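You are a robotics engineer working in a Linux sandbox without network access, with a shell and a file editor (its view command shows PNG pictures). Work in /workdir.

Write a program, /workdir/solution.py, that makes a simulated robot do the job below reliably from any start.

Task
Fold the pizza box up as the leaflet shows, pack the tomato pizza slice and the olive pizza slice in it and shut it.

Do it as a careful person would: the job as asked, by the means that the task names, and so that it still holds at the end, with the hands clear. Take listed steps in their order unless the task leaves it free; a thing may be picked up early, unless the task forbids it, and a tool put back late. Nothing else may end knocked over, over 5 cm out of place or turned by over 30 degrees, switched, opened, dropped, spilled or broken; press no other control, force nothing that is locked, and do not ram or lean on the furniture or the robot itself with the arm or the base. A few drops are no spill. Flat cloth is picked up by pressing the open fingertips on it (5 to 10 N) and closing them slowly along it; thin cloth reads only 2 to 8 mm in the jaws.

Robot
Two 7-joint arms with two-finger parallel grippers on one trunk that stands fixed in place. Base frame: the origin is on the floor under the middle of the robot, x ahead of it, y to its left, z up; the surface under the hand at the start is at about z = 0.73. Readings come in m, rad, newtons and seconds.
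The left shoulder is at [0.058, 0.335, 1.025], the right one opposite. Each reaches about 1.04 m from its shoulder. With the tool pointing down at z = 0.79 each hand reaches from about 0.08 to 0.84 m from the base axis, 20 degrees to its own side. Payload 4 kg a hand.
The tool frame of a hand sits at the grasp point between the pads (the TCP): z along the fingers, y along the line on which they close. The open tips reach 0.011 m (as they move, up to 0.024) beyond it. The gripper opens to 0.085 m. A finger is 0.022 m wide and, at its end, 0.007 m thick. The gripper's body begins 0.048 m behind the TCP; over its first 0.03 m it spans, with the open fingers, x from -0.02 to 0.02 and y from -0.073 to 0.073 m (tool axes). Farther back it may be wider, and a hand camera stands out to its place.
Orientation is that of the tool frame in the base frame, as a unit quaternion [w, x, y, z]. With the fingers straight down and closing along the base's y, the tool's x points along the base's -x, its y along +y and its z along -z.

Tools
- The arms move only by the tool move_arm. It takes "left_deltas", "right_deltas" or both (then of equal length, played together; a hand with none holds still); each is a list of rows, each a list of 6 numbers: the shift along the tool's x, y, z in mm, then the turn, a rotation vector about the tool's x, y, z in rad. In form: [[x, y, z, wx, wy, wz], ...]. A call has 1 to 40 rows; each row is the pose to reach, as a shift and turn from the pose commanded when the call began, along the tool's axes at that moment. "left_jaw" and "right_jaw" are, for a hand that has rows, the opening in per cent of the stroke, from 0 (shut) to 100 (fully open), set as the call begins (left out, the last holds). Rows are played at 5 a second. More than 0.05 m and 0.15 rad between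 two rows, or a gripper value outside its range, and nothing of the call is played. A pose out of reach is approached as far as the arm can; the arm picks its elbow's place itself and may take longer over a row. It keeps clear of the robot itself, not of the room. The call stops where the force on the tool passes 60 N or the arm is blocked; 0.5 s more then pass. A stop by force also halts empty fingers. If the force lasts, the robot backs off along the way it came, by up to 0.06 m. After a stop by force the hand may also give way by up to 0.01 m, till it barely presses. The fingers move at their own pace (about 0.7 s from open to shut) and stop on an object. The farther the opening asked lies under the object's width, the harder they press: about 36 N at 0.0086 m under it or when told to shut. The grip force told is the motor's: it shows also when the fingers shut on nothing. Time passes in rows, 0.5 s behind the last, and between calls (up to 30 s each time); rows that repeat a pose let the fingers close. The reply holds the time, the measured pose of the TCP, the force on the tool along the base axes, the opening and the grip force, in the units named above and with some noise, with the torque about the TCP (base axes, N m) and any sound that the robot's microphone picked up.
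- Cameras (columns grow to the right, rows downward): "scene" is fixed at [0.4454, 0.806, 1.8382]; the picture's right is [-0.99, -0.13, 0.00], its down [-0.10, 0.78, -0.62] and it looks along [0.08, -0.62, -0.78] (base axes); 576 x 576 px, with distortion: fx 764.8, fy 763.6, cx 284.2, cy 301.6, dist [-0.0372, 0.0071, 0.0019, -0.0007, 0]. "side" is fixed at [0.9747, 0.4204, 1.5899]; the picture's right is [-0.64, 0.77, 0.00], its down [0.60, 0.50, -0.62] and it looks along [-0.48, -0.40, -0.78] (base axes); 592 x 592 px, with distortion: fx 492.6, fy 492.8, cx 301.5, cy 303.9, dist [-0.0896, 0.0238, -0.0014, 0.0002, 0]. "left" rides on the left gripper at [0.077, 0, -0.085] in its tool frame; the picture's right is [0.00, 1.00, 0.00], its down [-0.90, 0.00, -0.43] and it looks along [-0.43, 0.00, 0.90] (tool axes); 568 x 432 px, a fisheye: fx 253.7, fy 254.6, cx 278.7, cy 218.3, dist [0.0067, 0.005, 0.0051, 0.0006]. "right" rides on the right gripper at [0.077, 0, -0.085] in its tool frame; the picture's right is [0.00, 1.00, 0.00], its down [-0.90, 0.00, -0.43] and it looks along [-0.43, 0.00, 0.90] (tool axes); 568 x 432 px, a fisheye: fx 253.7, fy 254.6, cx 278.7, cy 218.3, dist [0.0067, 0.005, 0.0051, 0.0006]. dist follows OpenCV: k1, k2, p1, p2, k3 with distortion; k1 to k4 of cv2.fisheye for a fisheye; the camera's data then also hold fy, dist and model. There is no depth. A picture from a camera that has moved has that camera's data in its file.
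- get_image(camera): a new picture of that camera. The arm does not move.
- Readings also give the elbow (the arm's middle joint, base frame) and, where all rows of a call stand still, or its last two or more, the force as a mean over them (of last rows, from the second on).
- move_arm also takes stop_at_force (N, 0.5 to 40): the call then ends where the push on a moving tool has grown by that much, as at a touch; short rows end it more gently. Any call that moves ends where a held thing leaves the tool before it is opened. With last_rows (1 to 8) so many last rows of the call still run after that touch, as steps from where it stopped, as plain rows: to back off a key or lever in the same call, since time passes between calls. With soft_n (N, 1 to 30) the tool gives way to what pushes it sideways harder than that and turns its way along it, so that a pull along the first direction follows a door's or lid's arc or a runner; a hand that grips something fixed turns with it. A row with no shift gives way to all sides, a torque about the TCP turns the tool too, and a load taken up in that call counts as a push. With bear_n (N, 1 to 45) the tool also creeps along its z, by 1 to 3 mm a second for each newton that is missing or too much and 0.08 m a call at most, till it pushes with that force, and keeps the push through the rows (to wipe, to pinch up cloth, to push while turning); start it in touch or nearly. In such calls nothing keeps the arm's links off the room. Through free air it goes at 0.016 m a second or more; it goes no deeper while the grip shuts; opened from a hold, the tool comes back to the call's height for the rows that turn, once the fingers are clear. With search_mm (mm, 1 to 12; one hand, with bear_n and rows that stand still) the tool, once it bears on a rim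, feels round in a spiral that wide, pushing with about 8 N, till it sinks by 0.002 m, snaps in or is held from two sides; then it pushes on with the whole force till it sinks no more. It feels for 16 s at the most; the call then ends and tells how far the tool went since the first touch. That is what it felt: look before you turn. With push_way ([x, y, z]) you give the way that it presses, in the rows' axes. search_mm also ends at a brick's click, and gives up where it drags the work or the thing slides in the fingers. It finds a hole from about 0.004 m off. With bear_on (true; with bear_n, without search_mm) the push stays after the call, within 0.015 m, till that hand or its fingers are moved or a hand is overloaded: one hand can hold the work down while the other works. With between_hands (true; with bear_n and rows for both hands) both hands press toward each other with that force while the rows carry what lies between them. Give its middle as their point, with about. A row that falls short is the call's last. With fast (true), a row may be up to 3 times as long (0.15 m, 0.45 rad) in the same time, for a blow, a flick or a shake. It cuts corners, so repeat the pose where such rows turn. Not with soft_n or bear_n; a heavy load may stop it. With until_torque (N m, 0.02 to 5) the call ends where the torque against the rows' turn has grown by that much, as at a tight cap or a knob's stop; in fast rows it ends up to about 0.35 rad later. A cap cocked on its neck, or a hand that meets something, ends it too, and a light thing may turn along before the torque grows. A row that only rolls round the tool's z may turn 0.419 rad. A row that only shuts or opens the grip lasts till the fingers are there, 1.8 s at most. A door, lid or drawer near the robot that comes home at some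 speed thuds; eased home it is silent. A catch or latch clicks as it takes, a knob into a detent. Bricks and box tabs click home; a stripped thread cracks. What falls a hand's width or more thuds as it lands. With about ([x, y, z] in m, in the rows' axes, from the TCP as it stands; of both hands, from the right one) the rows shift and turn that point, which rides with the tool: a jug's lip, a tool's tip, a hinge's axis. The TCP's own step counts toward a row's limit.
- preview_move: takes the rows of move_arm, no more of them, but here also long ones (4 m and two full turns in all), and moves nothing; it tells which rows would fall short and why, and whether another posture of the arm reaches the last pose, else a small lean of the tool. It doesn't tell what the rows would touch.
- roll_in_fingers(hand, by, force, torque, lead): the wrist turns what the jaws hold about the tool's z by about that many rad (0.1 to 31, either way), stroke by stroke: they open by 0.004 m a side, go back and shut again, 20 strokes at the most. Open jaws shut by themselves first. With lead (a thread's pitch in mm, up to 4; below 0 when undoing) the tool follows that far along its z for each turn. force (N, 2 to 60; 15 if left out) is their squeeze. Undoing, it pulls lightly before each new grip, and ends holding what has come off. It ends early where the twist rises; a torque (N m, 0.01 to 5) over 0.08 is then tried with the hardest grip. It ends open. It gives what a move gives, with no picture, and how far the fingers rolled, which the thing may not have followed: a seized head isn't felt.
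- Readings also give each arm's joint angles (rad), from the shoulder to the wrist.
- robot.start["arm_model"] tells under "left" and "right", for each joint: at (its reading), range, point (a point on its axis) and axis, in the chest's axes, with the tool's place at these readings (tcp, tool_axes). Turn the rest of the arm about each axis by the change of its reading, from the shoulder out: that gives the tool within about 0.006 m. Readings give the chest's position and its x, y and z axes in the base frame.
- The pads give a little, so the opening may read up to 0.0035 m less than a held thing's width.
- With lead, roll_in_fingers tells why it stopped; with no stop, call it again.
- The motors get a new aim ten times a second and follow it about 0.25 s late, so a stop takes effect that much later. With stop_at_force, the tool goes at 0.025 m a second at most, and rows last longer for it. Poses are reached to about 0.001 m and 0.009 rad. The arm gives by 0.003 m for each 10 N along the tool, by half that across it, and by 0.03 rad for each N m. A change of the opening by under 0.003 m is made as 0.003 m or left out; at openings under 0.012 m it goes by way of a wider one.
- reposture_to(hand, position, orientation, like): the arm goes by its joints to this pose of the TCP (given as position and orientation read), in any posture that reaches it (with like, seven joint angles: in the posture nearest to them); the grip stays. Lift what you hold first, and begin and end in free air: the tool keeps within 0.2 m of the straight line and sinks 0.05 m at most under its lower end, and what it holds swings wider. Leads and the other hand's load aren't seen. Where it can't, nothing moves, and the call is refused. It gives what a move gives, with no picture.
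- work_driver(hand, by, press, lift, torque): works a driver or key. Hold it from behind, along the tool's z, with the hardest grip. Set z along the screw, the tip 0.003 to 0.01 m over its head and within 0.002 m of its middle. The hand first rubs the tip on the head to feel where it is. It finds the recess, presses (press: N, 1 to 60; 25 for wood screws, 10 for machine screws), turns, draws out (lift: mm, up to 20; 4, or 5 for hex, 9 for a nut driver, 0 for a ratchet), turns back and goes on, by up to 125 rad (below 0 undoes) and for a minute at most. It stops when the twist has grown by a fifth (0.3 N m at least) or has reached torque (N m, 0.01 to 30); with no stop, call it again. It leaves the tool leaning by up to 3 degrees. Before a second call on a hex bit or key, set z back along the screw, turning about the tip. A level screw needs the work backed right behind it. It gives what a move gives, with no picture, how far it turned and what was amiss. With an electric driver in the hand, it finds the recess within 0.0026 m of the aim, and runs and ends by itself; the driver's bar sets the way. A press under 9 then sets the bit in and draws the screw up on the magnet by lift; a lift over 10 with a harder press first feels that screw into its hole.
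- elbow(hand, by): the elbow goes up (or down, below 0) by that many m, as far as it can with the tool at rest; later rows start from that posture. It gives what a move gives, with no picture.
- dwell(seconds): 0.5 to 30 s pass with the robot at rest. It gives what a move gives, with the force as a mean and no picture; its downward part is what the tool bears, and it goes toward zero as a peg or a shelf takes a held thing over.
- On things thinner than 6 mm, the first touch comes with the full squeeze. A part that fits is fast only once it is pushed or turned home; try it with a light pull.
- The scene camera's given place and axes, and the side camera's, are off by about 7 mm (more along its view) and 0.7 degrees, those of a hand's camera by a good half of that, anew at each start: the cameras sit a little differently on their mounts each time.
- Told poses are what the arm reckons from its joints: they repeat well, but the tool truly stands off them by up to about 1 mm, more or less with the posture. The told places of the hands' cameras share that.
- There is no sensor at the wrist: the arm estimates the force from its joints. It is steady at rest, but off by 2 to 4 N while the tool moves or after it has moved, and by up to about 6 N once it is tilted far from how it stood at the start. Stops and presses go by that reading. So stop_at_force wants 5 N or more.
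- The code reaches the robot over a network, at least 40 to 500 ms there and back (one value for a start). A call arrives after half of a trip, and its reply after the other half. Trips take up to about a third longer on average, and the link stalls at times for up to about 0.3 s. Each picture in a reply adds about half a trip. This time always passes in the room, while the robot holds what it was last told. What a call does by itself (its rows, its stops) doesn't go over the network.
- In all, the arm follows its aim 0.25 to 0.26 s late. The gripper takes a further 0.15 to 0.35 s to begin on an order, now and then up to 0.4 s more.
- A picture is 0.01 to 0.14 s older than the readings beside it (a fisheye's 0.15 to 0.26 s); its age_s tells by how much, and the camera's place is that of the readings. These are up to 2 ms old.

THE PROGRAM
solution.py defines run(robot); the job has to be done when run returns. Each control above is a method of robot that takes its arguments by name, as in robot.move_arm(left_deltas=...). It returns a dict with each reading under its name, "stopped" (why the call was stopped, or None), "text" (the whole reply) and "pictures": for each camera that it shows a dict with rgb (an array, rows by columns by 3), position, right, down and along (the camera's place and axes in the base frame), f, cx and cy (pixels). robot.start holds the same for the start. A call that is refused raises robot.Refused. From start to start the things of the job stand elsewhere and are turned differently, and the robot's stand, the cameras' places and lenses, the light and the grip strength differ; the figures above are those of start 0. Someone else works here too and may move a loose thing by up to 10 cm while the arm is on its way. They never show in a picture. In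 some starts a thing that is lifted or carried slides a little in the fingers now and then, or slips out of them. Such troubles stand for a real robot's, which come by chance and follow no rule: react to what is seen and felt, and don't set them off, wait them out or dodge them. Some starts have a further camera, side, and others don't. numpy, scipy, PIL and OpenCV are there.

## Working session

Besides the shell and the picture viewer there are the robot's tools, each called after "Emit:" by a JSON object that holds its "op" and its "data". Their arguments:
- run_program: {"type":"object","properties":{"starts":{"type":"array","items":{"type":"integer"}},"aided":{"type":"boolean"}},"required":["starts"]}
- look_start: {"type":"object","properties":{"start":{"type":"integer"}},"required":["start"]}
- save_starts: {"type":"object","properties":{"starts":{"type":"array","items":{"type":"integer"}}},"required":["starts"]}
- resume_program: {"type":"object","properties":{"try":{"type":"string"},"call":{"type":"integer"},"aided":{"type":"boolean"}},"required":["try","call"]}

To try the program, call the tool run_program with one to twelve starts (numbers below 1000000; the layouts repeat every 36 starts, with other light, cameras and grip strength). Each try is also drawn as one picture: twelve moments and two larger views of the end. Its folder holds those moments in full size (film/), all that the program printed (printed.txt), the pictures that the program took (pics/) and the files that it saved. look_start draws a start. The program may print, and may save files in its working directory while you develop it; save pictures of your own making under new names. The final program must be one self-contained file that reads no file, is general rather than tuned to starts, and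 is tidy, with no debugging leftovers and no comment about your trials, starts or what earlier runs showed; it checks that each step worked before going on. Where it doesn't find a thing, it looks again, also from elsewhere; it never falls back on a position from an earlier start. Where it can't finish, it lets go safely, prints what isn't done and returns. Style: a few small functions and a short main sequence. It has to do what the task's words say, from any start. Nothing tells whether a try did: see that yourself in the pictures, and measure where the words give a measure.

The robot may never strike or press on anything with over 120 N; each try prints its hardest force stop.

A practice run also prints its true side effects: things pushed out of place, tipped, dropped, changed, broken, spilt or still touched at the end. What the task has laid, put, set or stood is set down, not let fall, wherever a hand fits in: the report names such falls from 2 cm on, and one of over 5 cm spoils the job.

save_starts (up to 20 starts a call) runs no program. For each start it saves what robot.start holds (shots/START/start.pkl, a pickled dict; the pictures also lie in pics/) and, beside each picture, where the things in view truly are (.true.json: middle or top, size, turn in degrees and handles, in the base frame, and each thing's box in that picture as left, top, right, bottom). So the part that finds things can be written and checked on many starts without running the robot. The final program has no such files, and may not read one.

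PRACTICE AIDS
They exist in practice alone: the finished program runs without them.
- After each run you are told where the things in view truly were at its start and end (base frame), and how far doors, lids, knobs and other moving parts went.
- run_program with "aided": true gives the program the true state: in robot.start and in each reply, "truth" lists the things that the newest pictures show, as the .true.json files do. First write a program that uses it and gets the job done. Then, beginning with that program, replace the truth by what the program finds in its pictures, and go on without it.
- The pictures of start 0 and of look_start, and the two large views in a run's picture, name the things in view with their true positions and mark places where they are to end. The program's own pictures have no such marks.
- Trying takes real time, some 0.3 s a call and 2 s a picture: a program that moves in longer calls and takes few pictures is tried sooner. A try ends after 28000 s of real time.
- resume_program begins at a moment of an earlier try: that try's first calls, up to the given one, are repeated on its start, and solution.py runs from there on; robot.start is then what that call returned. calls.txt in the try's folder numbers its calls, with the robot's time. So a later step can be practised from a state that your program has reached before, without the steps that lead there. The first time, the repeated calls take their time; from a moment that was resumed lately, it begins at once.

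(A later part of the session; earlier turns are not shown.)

```bash
cd /workdir; ls; wc -l p/*.py; cat p/f_steps.py
```

```text
log.txt
p
pics
runs
shots
solution.py
start0
w
  123 p/a_geo.py
  194 p/b_vis.py
   60 p/c_vis.py
  151 p/d_arm.py
  114 p/e_job.py
  504 p/f_steps.py
 1146 total
# ---------------------------------------------------------------- moving the box

def in_place(job, slack=1):
    off = job.place - job.goal
    return np.all(abs(np.r_[off[:2], wrap(off[2])]) / slack < (9, 14, 4))


def drag(job, goal):
    """Slide the flat blank under two fingers so that its middle nears `goal`; the fingers slip, so go farther."""
    middle = apply(job.box, 85 * Y)
    way = 1.2 * np.r_[goal[:2] - middle[:2], wrap(goal[2] - job.place[2])]
    way /= max(1, np.linalg.norm(way[:2]) / 170, abs(way[2]) / 45)
    spread = min(205, 100 / max(abs(sin(job.place[2])), 0.1))

    def fingers(share, z):
        moved = shift(middle + share * np.r_[way[:2], 0]) @ turn(share * way[2] * Z)
        return {hand: finger(apply(moved, (0, side * spread, z)), 0, 12 * side) for hand, side in zip(HANDS, (1, -1))}
    job.arms.travel(fingers(0, 60), gap=0)
    job.arms.move(fingers(0, 10), 120)
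    job.arms.move(fingers(0, -5), 40, pushing=True)
    stroke = [fingers(share, -5) for share in np.linspace(0.2, 1, 5)]
    job.arms.move({hand: [poses[hand] for poses in stroke] for hand in HANDS}, 50, pushing=True)


def board_on_blank(job):
    """The pose of the board, x along the gap between its slices, if it lies on the blank."""
    if len(job.slices) == 2:
        first, second = (piece.place for piece in job.slices)
        across = second - first
        board = on_table(*(first + second)[:2] / 2, wrap(np.degrees(np.arctan2(-across[0], across[1])), 215, 180))
        places = grid(board[:2, 3], 150, 3)
        under = paint([apply(board, np.sign(SLICE) * 88)[:, :2]], places)
        card = paint([corners[:, :2] for corners in folded(job.box, {})], places)
        if 75 < np.linalg.norm(across[:2]) < 100 and (under * card).any():
            return board


def pull_from_under(job, board):
    """Hold the board down between its slices, at the end farther from the blank, and draw the blank away."""
    middle = apply(job.box, 85 * Y)
    end = 50 * np.sign((board[:3, 3] - middle) @ board[:3, 0])

    def fingers(on_board, on_card, away=0):
        return {"left": board @ finger((end, 0, on_board), 0), "right": finger(middle + (0, -away, on_card), 0, -12)}
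    job.arms.travel(fingers(80, 60), gap=0)
    job.arms.move(fingers(30, 12), 100)
    job.arms.move(fingers(10, -7), 30, pushing=True)
    job.arms.move(fingers(10, -7, 120), 40, pushing=True)


def lay_out(job):
    """Bring the blank square in front of the robot, clear of the table's edge and of the board."""
    job.goal = np.array([max(job.edge + 175, 355), min(job.board - 260, -50), 180])
    for _ in range(14):
        if in_place(job):
            return
        if (board := board_on_blank(job)) is not None:
            pull_from_under(job, board)
        elif abs(wrap(job.place[2] - 180)) < 50:
            drag(job, job.goal - (0, 85, 0))
        else:
            room = np.array([job.edge + 205, job.goal[1] - 200, 180])
            there = np.linalg.norm(apply(job.box, 85 * Y)[:2] - room[:2]) < 60
            drag(job, room if there else np.r_[room[:2], job.place[2]])
        job.look()
    raise Trouble("the blank does not slide into place")


def beside_board(job, margin):
    """The tray's place next to the board, `margin` from the table's edge."""
    return np.array([max(job.edge, 195) + margin, min(job.board - 135, -10), 180])


def carry(job, goal):
    """Slide the tray by its front wall."""
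    arms, job.goal = job.arms, goal
    for _ in range(3):
        if in_place(job):
            return
        arms.travel({"left": job.at((0, -92.3, 100), gap=40)}, gap=40)
        job.confirm("right")
        arms.move({"left": job.at((0, -92.3, 20), gap=40)}, 100)
        arms.move({"left": job.at((0, -92.3, 20), gap=6)}, gap=0, rest=6, pushing=True)
        if 4 < arms.gap("left") < 9:
            job.place = goal
            arms.move({"left": job.at((0, -92.3, 20), gap=6)}, 80, 17, pushing=True)
        arms.grip("left", 30)
        job.look()
    raise Trouble("the tray does not slide into place")


def bring_back(job):
    """Slide the box back to its place if it has been moved far."""
    if job.goal is None or in_place(job, 3):
        return
    if job.angles["front wall"] < 20:
        lay_out(job)
    elif job.angles["front wall"] >= 80 and job.angles["back wall"] < 25:
        carry(job, job.goal)


# ---------------------------------------------------------------- folding

class Flap:
    """An upright finger that works on a flap; its inner tip goes to places (outward, up) from the hinge."""

    def __init__(self, job, hand, hinge, outward, length, camera):
        self.job, self.hand, self.hinge, self.outward = job, hand, np.array([*hinge, 0.0]), outward
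        self.length, self.camera, self.push = length, camera, 9
        self.lean = job.stretch(hinge) if hand == "left" and outward[0] else 0

    def pose(self, out, up):
        tip = self.hinge + (out + 11) * self.outward + (up - 7 * sin(self.lean)) * Z
        return self.job.at(tip, self.camera, self.lean)

    def go(self, places, speed=50):
        """Returns by how much the card holds the finger back at the last place."""
        arms, path = self.job.arms, [self.pose(*place) for place in places]
        arms.move({self.hand: path}, speed, pushing=True)
        return (arms.felt(self.hand) - path[-1])[:3, 3] @ self.job.box[:3, :3] @ self.outward

    def seat(self, up):
        """Set the finger on the table and aim it `push` mm into the flap's edge, wherever that is felt."""
        self.go([(self.length + 7, up), (self.length + 7, 6)], 100)
        places = [(self.length + 7, -3)]
        for _ in range(3):
            off = self.go(places + [(self.length - self.push, -3)], 40) - self.push
            if not 1.3 < abs(off) < 6.5:
                return
            self.hinge, places = self.hinge + off * self.outward, []

    def rise(self, *angles):
        return self.go([(self.length * cos(a) - self.push, 0.95 * self.length * sin(a) - 0.5) for a in angles])

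    def loosen(self):
        """Take the flat flap's edge up by friction, and seat the finger at it anew."""
        for self.push in (9, 9, 10.5, 12):
            self.seat(25)
            if self.rise(1, 2, 3.5, 5, 7.5, 10, 13, 16, 19, 22) > 3:
                return self.seat(20)
        raise Trouble("the edge does not come up")

    def fold(self, angle, top):
        """Take the flap from its present angle over to `top`, since it springs back by some 60 degrees."""
        if angle < 20:
            self.loosen()
            if self.rise(2, 4, 7, 11, 15, 19, 23) < 3:
                raise Trouble("the edge has slipped")
        else:
            self.go([(self.length + 7, 60), (self.length + 7, 4)], 100)
            self.rise(11, 17, 23)
        self.rise(28, 34, 40)
        radius = 0.8 * self.length
        arc = [(radius * cos(a) + sin(a), 0.75 + radius * sin(a) - cos(a)) for a in np.linspace(110, top, 4)]
        self.go([(1, 0.61 * self.length), *arc])
        self.job.arms.wait(10)
        self.go([*arc[-2::-1], (20, radius), (24, 75)], 60)


def fold_side(job, side):
    worker, holder, s = ("left", "right", 1) if side == "near" else ("right", "left", -1)
    flap = Flap(job, worker, (91 * s, -40), s * X, 51.5, 90 + 90 * s)
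    job.hold(holder, (-25 * s, -40 + 30 * s), 45 * s, worker, flap.pose(58, 110), flap.camera)
    flap.fold(job.angles[f"{side} side"], 154)
    job.angles.update({f"{side} back ear": -12, f"{side} front ear": -12})


def fold_ear(job, side, end):
    """Sweep an ear round to the inside. The finger must not lean over it, or its lower corner digs into the creases."""
    s, t = 1 if side == "near" else -1, 1 if end == "back" else -1
    path = np.array([(128, 134), (75, 134), (48, 120), (42, 90), (48, 66), (63.5, 56.5), (40, 58), (14, 58)]) * (s, t)
    lean = min(job.stretch(spot) for spot in path)
    if t < 0:
        worker, holding = "left", ("right", (0, 50), 30)
    elif s > 0 and not lean:
        worker, holding = "left", ("right", (-30, 195), 30)
    else:
        worker, holding, lean = "right", ("left", (0, -55), -35), 40 * (s > 0)
    poses = [job.at((*spot, 16), lean=lean) for spot in path]
    job.hold(*holding, worker, shift(85 * Z) @ poses[0])
    job.arms.move({worker: poses[0]}, 80)
    job.arms.move({worker: poses[1:6]}, 50, pushing=True)
    job.arms.wait(8)
    job.arms.move({worker: poses[6:]}, 50, pushing=True)


def straighten_sides(job):
    """Sweeping the ears has pushed the sides outward; push them upright again."""
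    for s in (1, -1):
        places = ((125, 100), (125, 30), (101, 30), (125, 30), (125, 100))
        poses = [job.at((s * x, -50, z), lean=job.stretch((s * 125, -50))) for x, z in places]
        job.arms.move({"left": poses[:2]})
        job.arms.move({"left": poses[2:3] * 3}, 40, pushing=True)
        job.arms.move({"left": poses[3:]})


def raise_front(job):
    """Lift the front's three panels by their edge, stand the wall against the ears and crease its top."""
    inner = Flap(job, "left", (0, -149), -Y, 53.5, 90)
    job.hold("right", (0, 50), 30, "left", job.at((125, -50, 110)))
    straighten_sides(job)
    job.arms.travel({"left": inner.pose(60, 120)})
    if job.angles["front wall"] < 20:
        inner.loosen()
    else:
        inner.go([(60, 100), (60, 4)], 100)
    front = Flap(job, "left", inner.hinge[:2] + (0, 54.4), -Y, 107.9, 90)
    front.rise(1, 2, 3.5, 5.5, 7.5, 10, 13, 16, 20, 24, 28, 33, 38, 44)
    arc = [(r * cos(a), r * sin(a)) for r, a in ((98, 54), (96, 72), (92, 88))]
    arc += [(3.6 + 43 * cos(a), 52 + 43 * sin(a)) for a in (135, 150, 165, 180)] + [(-36, 42)]
    front.go(arc)
    job.arms.wait(8)
    front.go([*arc[-2::-1], (75, 80), (80, 120)], 70)
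    job.angles.update({"front wall": 50, "wall top": 58, "inner wall": 8})


def press_tabs(job):
    """Roll the inner wall over the ears between open jaws, hold its foot at the slots and press the tabs home."""
    arms = job.arms

    def jaws(out, up, lean=0, gap=32):
        """The outer finger's tip lies `out` before the front wall's hinge."""
        return job.at((-55, FRONT_HINGE - out + gap / 2 * cos(lean), up + gap / 2 * sin(lean)), lean=-lean, gap=gap)
    job.hold("right", (0, 50), 30, "left", jaws(110, 110, 50), camera=0)
    arc = [jaws(80 * cos(a) + 28, 80 * sin(a) - 33, 50) for a in (45, 55, 65, 75, 85, 97, 107)]
    arms.move({"left": [jaws(105, 26, 50), arc[0]]}, 100, gap=32)
    arms.move({"left": arc}, 40, pushing=True)
    for p in ((3, 43, 35), (3, 43, 20), (2.5, 42, 0), (2.5, 30), (2, 18), (2, 6)):
        arms.move({"left": jaws(*p)}, 30, 15, pushing=True)
    arms.move({"left": jaws(2, 6, 0, 18)}, 10, gap=18, rest=2, pushing=True)
    arms.move({"left": jaws(0.75, 8, 0, 6)}, 10, gap=0, rest=6, pushing=True)
    arms.lift(["right"], 85)
    arms.move({"right": [job.at((60, -92, z), 0, 18) for z in (85, 58)]}, 100)
    arms.bear("right", 45)
    arms.grip("left", 8, 8)
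    arms.wait(2)
    arms.lift(["right"], 75)
    arms.move({"right": job.at((60, 0, 120), 0, 18)})
    arms.grip("left", 85)
    arms.move({"left": jaws(22, 25, 0, 85)}, 100)


def lock_front(job):
    """The front is locked when it stands and its tabs have clicked since it was last seen open."""
    if job.angles["front wall"] < 80 or not job.arms.clicks:
        job.arms.clicks = 0
        press_tabs(job)
    if not job.arms.clicks:
        raise Trouble("the tabs have not clicked")
    job.angles.update({"wall top": 90, "inner wall": 90})


def fold_flap(job, top):
    flap = Flap(job, "right", (0, FLAP_HINGE), Y, 44.5, 270)
    job.hold("left", (0, 195), -45, "right", flap.pose(52, 110))
    flap.fold(job.angles["flap"], top)


def lid_arc(angle):
    """Where the flap's hinge is when back wall and lid swing up together."""
    return BACK_HINGE * Y + (FLAP_HINGE - BACK_HINGE) * (cos(angle) * Y + sin(angle) * Z)


def pinch(job, hand, pose):
    job.arms.move({hand: pose}, gap=0, rest=6, pushing=True)
    if not 0.8 < job.arms.gap(hand) < 4:
        raise Trouble("the flap is not in the jaws")


def raise_back(job):
    """Stand the back wall and lid up by the flap, then lay them back to fold the wings against the table."""
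    arms = job.arms
    carry(job, beside_board(job, 165))
    if job.angles["flap"] < 60:
        fold_flap(job, 140)
        job.look(["flap"])
    job.hold("left", (0, -5), -25, "right", job.at(lid_arc(0) + 100 * Z, gap=56))
    swing = [job.at(lid_arc(a) + 10 * Z, gap=1.5) for a in (0, 5, 10, 20, 30, 40, 50, 60, 70, 80, 88)]
    arms.grip("right", 56)
    arms.move({"right": swing[0]}, 100)
    pinch(job, "right", swing[0])
    arms.move({"right": swing + swing[-1:] * 8}, 100, pushing=True)
    held = arms.gap("right") > 0.8
    if held:
        arms.move({"right": swing[::-1]}, 100, pushing=True)
    arms.grip("right", 85)
    job.angles.update({"back wall": 2, "lid": -1, "flap": 40})
    if not held:
        raise Trouble("the lid has slipped")


def fold_wing(job, side):
    carry(job, beside_board(job, 165 if side == "near" else 115))
    worker, holder, spot, lean, s = ("left", "right", (-25, 280), 40, 1) if side == "near" else \
        ("right", "left", (0, 210), -45, -1)
    flap = Flap(job, worker, (87.3 * s, 225 if side == "near" else 245), s * X, 43.7, 180)
    job.hold(holder, spot, lean, worker, flap.pose(51, 110))
    flap.fold(job.angles[f"{side} wing"], 160)


# ---------------------------------------------------------------- packing and shutting

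SLOTS = (51, -22)


def corners_in_box(job, piece):
    return apply(np.linalg.inv(job.box) @ on_table(*piece.place), SLICE)[:, :2]


def in_tray(job, piece):
    return np.all(abs(corners_in_box(job, piece)) < (87, 92))


def slices_seen(job, spot, half, height=190, yaw=0):
    """The slices within `half` of a spot of the table, seen from above by the left hand."""
    job.arms.lift(["left"], 100)
    job.arms.travel({"left": overhead("left", apply(on_table(*spot, yaw), -55 * X)[:2], height, yaw)}, gap=0)
    return find_slices(job.view("left"), spot, half)


def next_slice(job, count):
    """The reddest of the `count` slices outside the tray, looked for on the board and around it."""
    x, y = job.place[:2]
    best = []
    for spot in (np.mean([piece.place[:2] for piece in job.slices], axis=0), (x + 20, y + 130),
                 (x + 190, job.board + 170), (x + 20, job.board + 220), (x + 150, y)):
        best = max(best, [piece for piece in slices_seen(job, spot, 170) if not in_tray(job, piece)], key=len)
        if len(best) >= count:
            break
    if not best:
        raise Trouble("no slice is seen outside the tray")
    return max(best, key=lambda piece: piece.redness)


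def along(piece):
    """The slice's direction, of its two, that the left wrist turns to."""
    return wrap(piece.place[2], 215, 180)


def apart(piece, other):
    return np.linalg.norm((piece.place - other.place)[:2])


def seen_closely(job, piece):
    """The slice as seen from close by; the hand follows it if it has been moved."""
    for _ in range(3):
        aimed, seen = piece, slices_seen(job, piece.place[:2], 130, 110, along(piece))
        if not seen:
            raise Trouble("the slice is not seen")
        piece = min(seen, key=lambda other: apart(other, aimed) + 300 * abs(other.redness - aimed.redness))
        if apart(piece, aimed) < 15:
            break
    return piece


def pick(job, piece):
    """Feel for what the slice lies on and take it gently by its sides."""
    arms = job.arms

    def over(z, gap):
        return on_table(*piece.place[:2], along(piece)) @ finger((0, 0, z), 0, gap=gap)
    arms.travel({"left": over(100, 70)}, gap=70)
    arms.move({"left": over(36, 70)}, 100)
    arms.move({"left": over(-3, 70)}, 20, stop_at_force=7)
    floor = (arms.felt("left") - over(0, 70))[2, 3]
    if floor > 19:
        raise Trouble("a finger has met the slice")
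    arms.move({"left": over(floor + 3, 50)}, 40)
    arms.grip_slice("left")
    arms.lift(["left"], 70, 70)


def put(job, y):
    """Set the slice down in the tray. Jaws that feel empty stay higher, in case it has slipped and lies there."""
    arms = job.arms
    for _ in range(3):
        arms.travel({"left": job.at((0, y, 68), gap=50)}, speed=120)
        if not job.finds_moved("right"):
            break
    lowest = 5 if arms.holds_slice("left") else 21
    arms.move({"left": job.at((0, y, lowest), gap=50)}, 25, pushing=True, stop_at_force=8)
    arms.grip("left", 58)
    arms.lift(["left"], 80, 100)


def pack(job):
    """Put the slices in the tray until both are seen lying there; one that blocks both slots is laid anew."""
    for _ in range(7):
        packed = [piece for piece in slices_seen(job, job.place[:2], 75) if in_tray(job, piece)]
        if len(packed) == 2:
            return
        taken = np.ravel([corners_in_box(job, piece)[:, 1] for piece in packed])
        free = [slot for slot in SLOTS if np.all(taken < slot - 34) or np.all(taken > slot + 34)]
        pick(job, seen_closely(job, next_slice(job, 2 - len(packed)) if free else packed[0]))
        put(job, (free or SLOTS)[0])
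    raise Trouble("a slice is not in the tray")


def astride(job, y, z, lean):
    """The right hand's open jaws behind the box: the lower tip lies at (y, z), the upper one bears on the lid."""
    return job.at((0, y - 40 * cos(lean), z + 40 * sin(lean)), lean=lean, gap=80)


def lift_lid(job):
    """Swing the lid half way up by its flap with the left hand."""
    arms, nearer = job.arms, 45 * (job.stretch((0, FLAP_HINGE)) < -35)

    def on_flap(angle, slope=None):
        """The jaws on the flap, which stands at `slope` or else in line with them."""
        tilt = max(100 + 0.6 * angle, 90 - job.stretch((nearer, FLAP_HINGE)))
        tip = lid_arc(angle) + nearer * X + 21 * (cos(slope or tilt) * Y + sin(slope or tilt) * Z)
        return job.at(tip, lean=90 - tilt, gap=1.5)
    taking = on_flap(0, job.angles["flap"])
    arms.travel({"right": job.at((0, 410, 220), lean=12)})
    arms.travel({"left": taking @ shift(-85 * Z)}, gap=52)
    job.confirm("right")
    arms.move({"left": taking}, 60, pushing=True)
    pinch(job, "left", taking)
    arms.move({"left": [on_flap(a) for a in (5, 10, 20, 30, 40, 48, 55)]}, 100, pushing=True)
    if arms.gap("left") < 0.8:
        raise Trouble("the lid has slipped")


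def back_lid(job):
    """Bring the right hand in behind the raised lid, which the left one lifts first if it lies flat."""
    arms, lying = job.arms, job.angles["back wall"] < 25
    if lying:
        lift_lid(job)
    arms.travel({"right": astride(job, 345, 90, 30)}, gap=80)
    arms.move({"right": [astride(job, *step) for step in ((290, 45, 48), (235, 24, 62), (209, 22, 62))]},
              120, pushing=True)
    if lying:
        arms.grip("left", 50, 3)
        arms.move({"left": arms.aim["left"] @ shift(-62 * Z)})


def shut(job):
    """Fold the lid over against a finger at the front, tuck the flap in and press the lid home."""
    arms, job.clearance = job.arms, 320
    back_lid(job)
    arms.travel({"left": job.at((0, -150, 190), lean=-55)}, gap=0)
    arms.move({"left": [job.at((0, y, 38), lean=-60) for y in (-185, -99)]}, 100, pushing=True)
    folding = ((150, 34, 62), (110, 40, 62), (95.6, 42, 58), (95.6, 42, 42), (95.6, 42, 27))
    arms.move({"right": [astride(job, *step) for step in folding]}, 50, 20, pushing=True)
    tucking = [job.at((0, y, z), lean=-70) for y, z in ((-130, 45), (-130, 112), (-105, 92), (-93, 82), (-79, 76),
                                                       (-86.5, 63), (-125, 72))]
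    arms.move({"left": tucking[:2]}, 100, pushing=True)
    arms.move({"left": tucking[2:5]}, 35, pushing=True)
    arms.move({"left": tucking[5], "right": astride(job, 95.6, 42, 17)}, 10, 7, pushing=True)
    arms.move({"left": tucking[6]}, 60, pushing=True)
    arms.move({"right": astride(job, 95.6, 42, 7.5)}, 20, 7, pushing=True)
    arms.wait(5)
    arms.move({"right": [astride(job, 99, 45, 8), astride(job, 100, 100, 8)]}, 40)
    job.angles.update({"back wall": 90, "lid": 90, "flap": 88})


# ---------------------------------------------------------------- the job

Step = namedtuple("Step", "name action wanted")
STEPS = [
    Step("laying out the blank", lay_out, {}),
    *(Step(f"the {side} side", partial(fold_side, side=side), {f"{side} side": 72}) for side in ("near", "far")),
    *(Step(f"the {side} {end} ear", partial(fold_ear, side=side, end=end), {f"{side} {end} ear": 62})
      for side, end in (("near", "front"), ("far", "front"), ("near", "back"), ("far", "back"))),
    Step("the front wall", raise_front, {"front wall": 28}),
    Step("the inner wall", lock_front, {"front wall": 80}),
    Step("the back wall", raise_back, {"flap": 0}),
    Step("the front's lock", lock_front, {"front wall": 80}),  # raising the back wall may spring it open
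    *(Step(f"the {side} wing", partial(fold_wing, side=side), {f"{side} wing": 82}) for side in ("near", "far")),
    Step("the flap", partial(fold_flap, top=118), {"flap": 55}),
    Step("packing the slices", pack, {}),
    Step("shutting the lid", shut, {"lid": 84, "back wall": 75}),
]


def attempt(job, step):
    """Do a step and look whether its hinges stand as wanted; four tries."""
    for _ in range(4):
        try:
            bring_back(job)
            step.action(job)
            worked = True
        except Trouble as trouble:
            print(f"{step.name}: {trouble}")
            job.arms.let_go()
            worked = False
        job.look(step.wanted)
        if worked and all(job.angles[name] >= least for name, least in step.wanted.items()):
            return
    raise Trouble(f"{step.name} did not work")


def run(robot):
    job, left_to_do = Job(robot), list(STEPS)
    try:
        survey(job)
        for step in STEPS:
            attempt(job, step)
            left_to_do.remove(step)
    except Trouble as trouble:
        print(f"Stopped: {trouble}. Not done: {', '.join(step.name for step in left_to_do)}.")
        with suppress(Trouble):
            job.arms.let_go()
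            job.arms.lift(HANDS, 250)
```

```bash
cd /workdir; cat p/a_geo.py p/d_arm.py p/e_job.py
```

```text
"""Fold a pizza box, pack two slices in it and shut it.

The hands' cameras find the blank by fitting its outline, folded as far as it has got, to their
pictures. One hand holds the card down while the other folds a panel. After each step the hinges'
angles are measured the same way, and the step is done again if it has not worked.

Lengths are in mm, angles in degrees, poses are 4 x 4 matrices. The box frame has its origin on
the table under the middle of the base, Y toward the lid and Z up. The box is folded with its
lid to the robot's right, so that X points at the robot.
"""
import re
from collections import namedtuple
from contextlib import suppress
from functools import partial
from itertools import product

import cv2
import numpy as np
from scipy.optimize import least_squares
from scipy.spatial.transform import Rotation

TABLE = 730.0
IN_FRONT, BENCH_END = np.array([450.0, -150, 180]), 450  # where the search for things is centred, and ends in y
HANDS = ("left", "right")
X, Y, Z = np.eye(3)


class Trouble(Exception):
    """A step cannot go on as planned."""


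# ---------------------------------------------------------------- geometry

def sin(degrees):
    return np.sin(np.radians(degrees))


def cos(degrees):
    return np.cos(np.radians(degrees))


def wrap(degrees, lowest=-180, period=360):
    return (degrees - lowest) % period + lowest


def shift(offset):
    pose = np.eye(4)
    pose[:3, 3] = offset
    return pose


def turn(degrees):
    """The pose turned by a rotation vector."""
    pose = np.eye(4)
    pose[:3, :3] = cv2.Rodrigues(np.radians(degrees, dtype=float))[0]
    return pose


def turn_of(pose):
    return np.degrees(Rotation.from_matrix(pose[:3, :3]).as_rotvec())


def apply(pose, points):
    return np.asarray(points) @ pose[:3, :3].T + pose[:3, 3]


def on_table(x, y, yaw):
    return shift((x, y, TABLE)) @ turn(yaw * Z)


def finger(tip, camera=180, lean=0, gap=0):
    """The tool's pose with its finger ends at `tip`, its camera toward the azimuth `camera`,
    the hand leaning toward +Y by `lean` and the jaws open by `gap`."""
    overhang = np.sqrt(57.15 ** 2 - (gap / 2 - 5.4) ** 2) - 32.4
    return shift(tip) @ turn(-lean * X) @ turn(camera * Z) @ turn(180 * X) @ shift(-overhang * Z)


# ---------------------------------------------------------------- the blank

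Panel = namedtuple("Panel", "parent hinge outward outline")
FRONT_HINGE, BACK_HINGE, LID_HINGE, FLAP_HINGE = -94.6, 94.7, 146.7, 328.2  # along Y


def strip(parent, y0, half0, y1, half1):
    """A panel that lies across the blank's middle line, hinged at y0."""
    outline = [(-half0, y0), (half0, y0), (half1, y1), (-half1, y1)]
    return Panel(parent, y0 * Y, np.sign(y1 - y0) * Y, np.array(outline, float))


def blank():
    panels = {"base": strip(None, FRONT_HINGE, 91, BACK_HINGE, 91),
              "front wall": strip("base", FRONT_HINGE, 90, -146.8, 90),
              "wall top": strip("front wall", -146.8, 89, -151.4, 89),
              "inner wall": strip("wall top", -151.4, 88, -201.5, 85),
              "back wall": strip("base", BACK_HINGE, 90, LID_HINGE, 90),
              "lid": strip("back wall", LID_HINGE, 87.3, FLAP_HINGE, 87.3),
              "flap": strip("lid", FLAP_HINGE, 82, 372.4, 71)}
    side = np.array([(91, -92.2), (142, -92.2), (142, 92.2), (91, 92.2)])
    ear = np.array([(92, 92.2), (140.7, 92.2), (140.7, 129), (131, 149.6), (92, 149.6)])
    wing = np.array([(87.3, 151), (103, 159), (115, 171), (124, 186), (131, 203), (131, 305.5), (87.3, 324)])
    for name, s in (("near", 1), ("far", -1)):
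        panels[f"{name} side"] = Panel("base", 91 * s * X, s * X, side * (s, 1))
        panels[f"{name} wing"] = Panel("lid", 87.3 * s * X, s * X, wing * (s, 1))
        for end, t in (("back", 1), ("front", -1)):
            panels[f"{name} {end} ear"] = Panel(f"{name} side", 92.2 * t * Y, t * Y, ear * (s, t) - (0, 1))
    return panels


PANELS = blank()


def folded(frame, angles):
    """The corners of every panel in the base frame, with the hinges at these angles."""
    poses, corners = {None: frame @ shift(0.75 * Z)}, []
    for name, panel in PANELS.items():
        poses[name] = poses[panel.parent]
        if angles.get(name):
            fold = turn(angles[name] * np.cross(panel.outward, Z))
            poses[name] = poses[name] @ shift(panel.hinge) @ fold @ shift(-panel.hinge)
        corners.append(panel.outline @ poses[name][:3, :2].T + poses[name][:3, 3])
    return corners


# ---------------------------------------------------------------- moving

LOWEST_AZIMUTH = {"left": 150, "right": -150}  # each wrist turns once round from here
SHOULDERS = {"left": np.array([58, 335, 1025]), "right": np.array([58, -335, 1025])}
REACH, HAND = 705, 330  # from the shoulder to the wrist, and on to the tips
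ELBOW_UP = [0.3, 0.3, 0.0, 1.55, 0.0, 1.35, -0.3]


def lean_and_azimuth(hand, pose):
    """How a hand leans from the vertical, as a rotation vector, and where its camera points."""
    axis = np.cross(-Z, pose[:3, 2])
    lean = axis / (np.linalg.norm(axis) + 1e-12) * np.degrees(np.arctan2(np.linalg.norm(axis), -pose[2, 2]))
    x, y = (turn(-lean) @ pose)[:2, 0]
    return np.r_[lean, wrap(np.degrees(np.arctan2(y, x)), LOWEST_AZIMUTH[hand])]


def overhead(hand, spot, height, camera=0):
    """An upright hand at this height over a spot of the table, or as near to it as the arm reaches."""
    shoulder = SHOULDERS[hand]
    way, reach = spot - shoulder[:2], np.sqrt(REACH ** 2 - (TABLE + height + HAND - shoulder[2]) ** 2)
    return finger((*shoulder[:2] + way * min(1, reach / np.linalg.norm(way)), TABLE + height), camera)


def raised(hand, pose, height):
    """The pose with the fingers about this high over the table, and drawn in if the arm is stretched."""
    arm, up = apply(pose, (24 - HAND) * Z) - SHOULDERS[hand], max(TABLE + height + 24 - pose[2, 3], 0)
    level = np.sqrt(max(np.linalg.norm(arm) - 3, REACH) ** 2 - (arm[2] + up) ** 2)
    return shift((*min(level / np.linalg.norm(arm[:2]) - 1, 0) * arm[:2], up)) @ pose


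class Arms:
    """Leads the hands along paths of poses in the base frame."""

    def __init__(self, robot):
        self.robot, self.reading, self.clicks = robot, robot.start, 0
        self.aim = {hand: self.felt(hand) for hand in HANDS}

    def call(self, control, **arguments):
        try:
            self.reading = getattr(self.robot, control)(**arguments)
        except self.robot.Refused as refusal:
            raise Trouble(refusal) from refusal
        self.clicks += sum(line.count("click") for line in self.reading["text"].split("\n") if "heard" in line)

    def felt(self, hand):
        pose = shift(1000 * np.array(self.reading[f"{hand}_position"]))
        pose[:3, :3] = Rotation.from_quat(np.roll(self.reading[f"{hand}_orientation"], -1)).as_matrix()
        return pose

    def gap(self, hand):
        return 1000 * self.reading[f"{hand}_gripper_width"]

    def rows(self, paths, speed, spin):
        rows, last = [], self.aim
        for poses in zip(*(np.reshape(path, (-1, 4, 4)) for path in paths.values())):
            steps = {hand: np.linalg.inv(last[hand]) @ pose for hand, pose in zip(paths, poses)}
            seconds = max(max(np.linalg.norm(step[:3, 3]) / speed, np.linalg.norm(turn_of(step)) / spin)
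                          for step in steps.values())
            count = max(1, int(np.ceil(5 * seconds)))
            rows += [{hand: last[hand] @ shift(step[:3, 3] * k / count) @ turn(turn_of(step) * k / count)
                      for hand, step in steps.items()} for k in range(1, count + 1)]
            last = rows[-1]
        return rows

    def play(self, rows, gap, options):
        for hand in rows[0]:
            steps = [np.linalg.inv(self.aim[hand]) @ row[hand] for row in rows]
            options[f"{hand}_deltas"] = [[*step[:3, 3], *np.radians(turn_of(step))] for step in steps]
            if gap is not None:
                options[f"{hand}_jaw"] = gap / 0.85
        self.call("move_arm", **options)
        return self.reading["stopped"]

    def move(self, paths, speed=200, spin=38, gap=None, rest=0, pushing=False, **options):
        """Follow a pose or a list of poses with each hand named in `paths`; False if stopped at a touch.

        A hand that is `pushing` may lag behind its aim. One that is free and ends off its aim
        shows that the robot's own aim has shifted, as it does in bearing down."""
        rows = self.rows(paths, speed, spin)
        rows += rows[-1:] * rest
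        while rows:
            batch, rows = rows[:40], rows[40:]
            stopped, gap = self.play(batch, gap, dict(options)), None
            for hand, pose in batch[-1].items():
                miss = self.felt(hand)[:3, 3] - pose[:3, 3]
                short = f"{hand} hand out of reach" in self.reading["text"] and np.linalg.norm(miss) > 4
                self.aim[hand] = self.felt(hand) if stopped or short else \
                    shift(miss * (abs(miss) > 2) * (not pushing)) @ pose
                stopped = stopped or short and f"the {hand} hand cannot reach"
            if stopped and "left the tool" in stopped:
                row = re.search(r"row (\d+)", stopped)
                rest_of_path = batch[int(row[1]) - 1 if row else -1:] + rows
                rows = self.rows({hand: [row[hand] for row in rest_of_path] for hand in paths}, 200, 40)
            elif stopped and "stop_at_force" in options:
                return False
            elif stopped:
                raise Trouble(stopped)
        return True

    def travel(self, goals, **options):
        """Go through free air, turning each wrist the way that its joint allows."""
        for last_try in (False, True):
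            paths = {}
            for hand, goal in goals.items():
                ends = [np.r_[pose[:3, 3], lean_and_azimuth(hand, pose)] for pose in (self.aim[hand], goal)]
                paths[hand] = [shift(v[:3]) @ turn(v[3:6]) @ turn(v[6] * Z) @ turn(180 * X)
                               for v in np.linspace(*ends, 4)[1:]]
            try:
                return self.move(paths, **options)
            except Trouble as trouble:
                if last_try or "cannot reach" not in str(trouble):
                    raise

    def lift(self, hands, height=120, speed=200):
        self.move({hand: raised(hand, self.aim[hand], height) for hand in hands}, speed)

    def grip(self, hand, gap, rest=4):
        self.move({hand: self.aim[hand]}, gap=gap, rest=rest, pushing=True)

    def grip_slice(self, hand):
        """The jaws move by whole mm and squeeze hard if they end short, so ask for just under a whole number."""
        self.grip(hand, 58)
        self.grip(hand, self.gap(hand) - 8.85, 6)

    def holds_slice(self, hand):
        return 40 < self.gap(hand) < 57 and self.reading[f"{hand}_grasp_force"] > 0.3

    def let_go(self):
        """Open the jaws that hold something; a slice is set down first."""
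        for hand in HANDS:
            if self.holds_slice(hand):
                down = shift((TABLE + 26 - self.aim[hand][2, 3]) * Z) @ self.aim[hand]
                self.move({hand: down}, 25, pushing=True, stop_at_force=8)
            if self.gap(hand) > 0.8:
                self.grip(hand, min(self.gap(hand) + 20, 85))

    def wait(self, seconds):
        self.call("dwell", seconds=seconds)

    def bear(self, hand, newtons=30):
        """Press straight down, and keep pressing until the hand is moved."""
        self.move({hand: self.aim[hand]}, rest=4, pushing=True,
                  bear_n=newtons, bear_on=True, push_way=list(-self.aim[hand][2, :3]))

    def reposture(self, hand, pose, like):
        quaternion = np.roll(Rotation.from_matrix(pose[:3, :3]).as_quat(), 1)
        self.call("reposture_to", hand=hand, position=list(pose[:3, 3] / 1000),
                  orientation=list(quaternion), like=list(like))
        self.aim[hand] = self.felt(hand)


# ---------------------------------------------------------------- what is known of the table

class Job:
    """The arms, the cameras and what has been seen of the box."""

    def __init__(self, robot):
        self.robot, self.arms = robot, Arms(robot)
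        self.mounts, self.whites = dict.fromkeys(HANDS, np.zeros(6)), {}
        self.place, self.goal, self.angles = IN_FRONT, None, dict.fromkeys(PANELS, 0)
        self.edge, self.slices, self.clearance = None, [], 200

    @property
    def box(self):
        return on_table(*self.place)

    @property
    def board(self):
        """The y at which the board under the slices begins."""
        return min(apply(on_table(*piece.place), SLICE)[:, 1].min() for piece in self.slices) - 22

    def at(self, tip, camera=180, lean=0, gap=0):
        """A finger's pose, given in the box frame."""
        return self.box @ finger(tip, camera, lean, gap)

    def view(self, hand):
        picture = self.robot.get_image(camera=hand)["pictures"][hand]
        if hand not in self.whites:
            self.whites[hand] = table_tint(picture)
        return View(hand, picture, self.mounts[hand], self.whites[hand])

    def locate(self, views, hinges=()):
        """The box's place, its angles and how many points of its rim are seen; a new place has to fit much better."""
        best = (self.place, self.angles, -20)
        found = search_box(views, self.place, self.angles, self.place[2] + np.arange(-40, 41, 4))
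        for place, reaches in ((self.place, (9, 7, 6)), (found, (24, 16, 10, 6))):
            angles = search_angles(views, place, self.angles, hinges)
            place, angles, _, misses = fit_box(views, place, angles, reaches)
            if (misses < 2).sum() > 1.1 * best[2] + 12:
                best = (place, angles, (misses < 2).sum())
        return best

    def see(self, hands, hinges=()):
        """Find the box and the angles of these hinges from where the hands are."""
        place, angles, seen = self.locate([self.view(hand) for hand in hands], hinges)
        if seen < 50 * len(hands):
            raise Trouble("the box is not seen")
        self.place = place
        self.angles.update({name: angles[name] for name in hinges})

    def look(self, hinges=()):
        """Clear the box with both hands and see it from above; if that fails, from higher up and farther apart."""
        for height, asides in ((self.clearance, (100, -200)), (340, (160, -240))):
            with suppress(Trouble):
                self.arms.lift(HANDS, height - 90)
                self.arms.travel({hand: overhead(hand, self.place[:2] + (-30, aside), height)
                                  for hand, aside in zip(HANDS, asides)}, gap=0)
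                return self.see(HANDS, hinges)
        raise Trouble("the box is not seen")

    def hold(self, holder, spot, lean, worker, hover, camera=180):
        """Press the card down at `spot` with one hand and bring the other to the pose `hover`, from where it looks."""
        above, on = (self.at((*spot, z), camera, lean) for z in (80, 5 + 7 * abs(sin(lean))))
        self.arms.travel({holder: above, worker: hover}, gap=0)
        self.confirm(worker)
        self.arms.move({holder: on}, 120)
        self.arms.bear(holder)

    def finds_moved(self, hand):
        """Whether this hand sees the box away from its known place, which is then renewed."""
        place, _, seen = self.locate([self.view(hand)])
        moved = seen > 35 and np.any(abs(place - self.place) > (14, 14, 4))
        self.place = place if moved else self.place
        return moved

    def confirm(self, hand):
        if self.finds_moved(hand):
            raise Trouble("the box has moved")

    def stretch(self, spot):
        """The lean toward its own side that the left hand needs to reach this spot of the box."""
        x, y, _ = apply(self.box, (*spot, 0)) - SHOULDERS["left"]
        return -np.degrees(np.arcsin(np.clip((-y - np.sqrt(max(REACH ** 2 - x ** 2, 0))) / HAND, 0, 0.6)))


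def survey_from(job, ahead, aside):
    """See the flat blank with the cameras turned both ways, which also tells how they sit on the hands."""
    views = []
    for camera in (180, 0):
        x, likes = (470, [job.robot.start[f"{hand}_joint angles"] for hand in HANDS]) if camera else \
            (job.place[0] - 20, [ELBOW_UP] * 2)
        for hand, y, like in zip(HANDS, (130, -250), likes):
            job.arms.reposture(hand, finger((x + ahead, y + aside, TABLE + 320), camera), like)
        views += [job.view(hand) for hand in HANDS]
        job.place = search_box(views[-2:], job.place, {}, range(0, 360, 4))
    place, _, mounts, misses = fit_box(views, job.place, {}, mounts=True)
    if len(misses) < 300 or np.mean(misses < 1.5) < 0.85:
        raise Trouble("the views of the blank do not agree")
    job.place, job.mounts, job.edge = place, mounts, table_edge(views, place[1])
    job.slices = max((find_slices(view, (480, 100), 360) for view in views[::2]), key=len)
    if len(job.slices) < 2:
        raise Trouble("the slices are not both seen")


def survey(job):
    """Find the blank, the table's edge and the slices; if need be, from other places."""
    job.arms.move({hand: shift(40 * Z) @ job.arms.aim[hand] for hand in HANDS}, gap=0)
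    for offset in ((0, 0), (40, 80), (-40, -50), (0, 140)):
        try:
            return survey_from(job, *offset)
        except Trouble as trouble:
            print(f"looking round: {trouble}")
    raise Trouble("the things on the table are not found")
```

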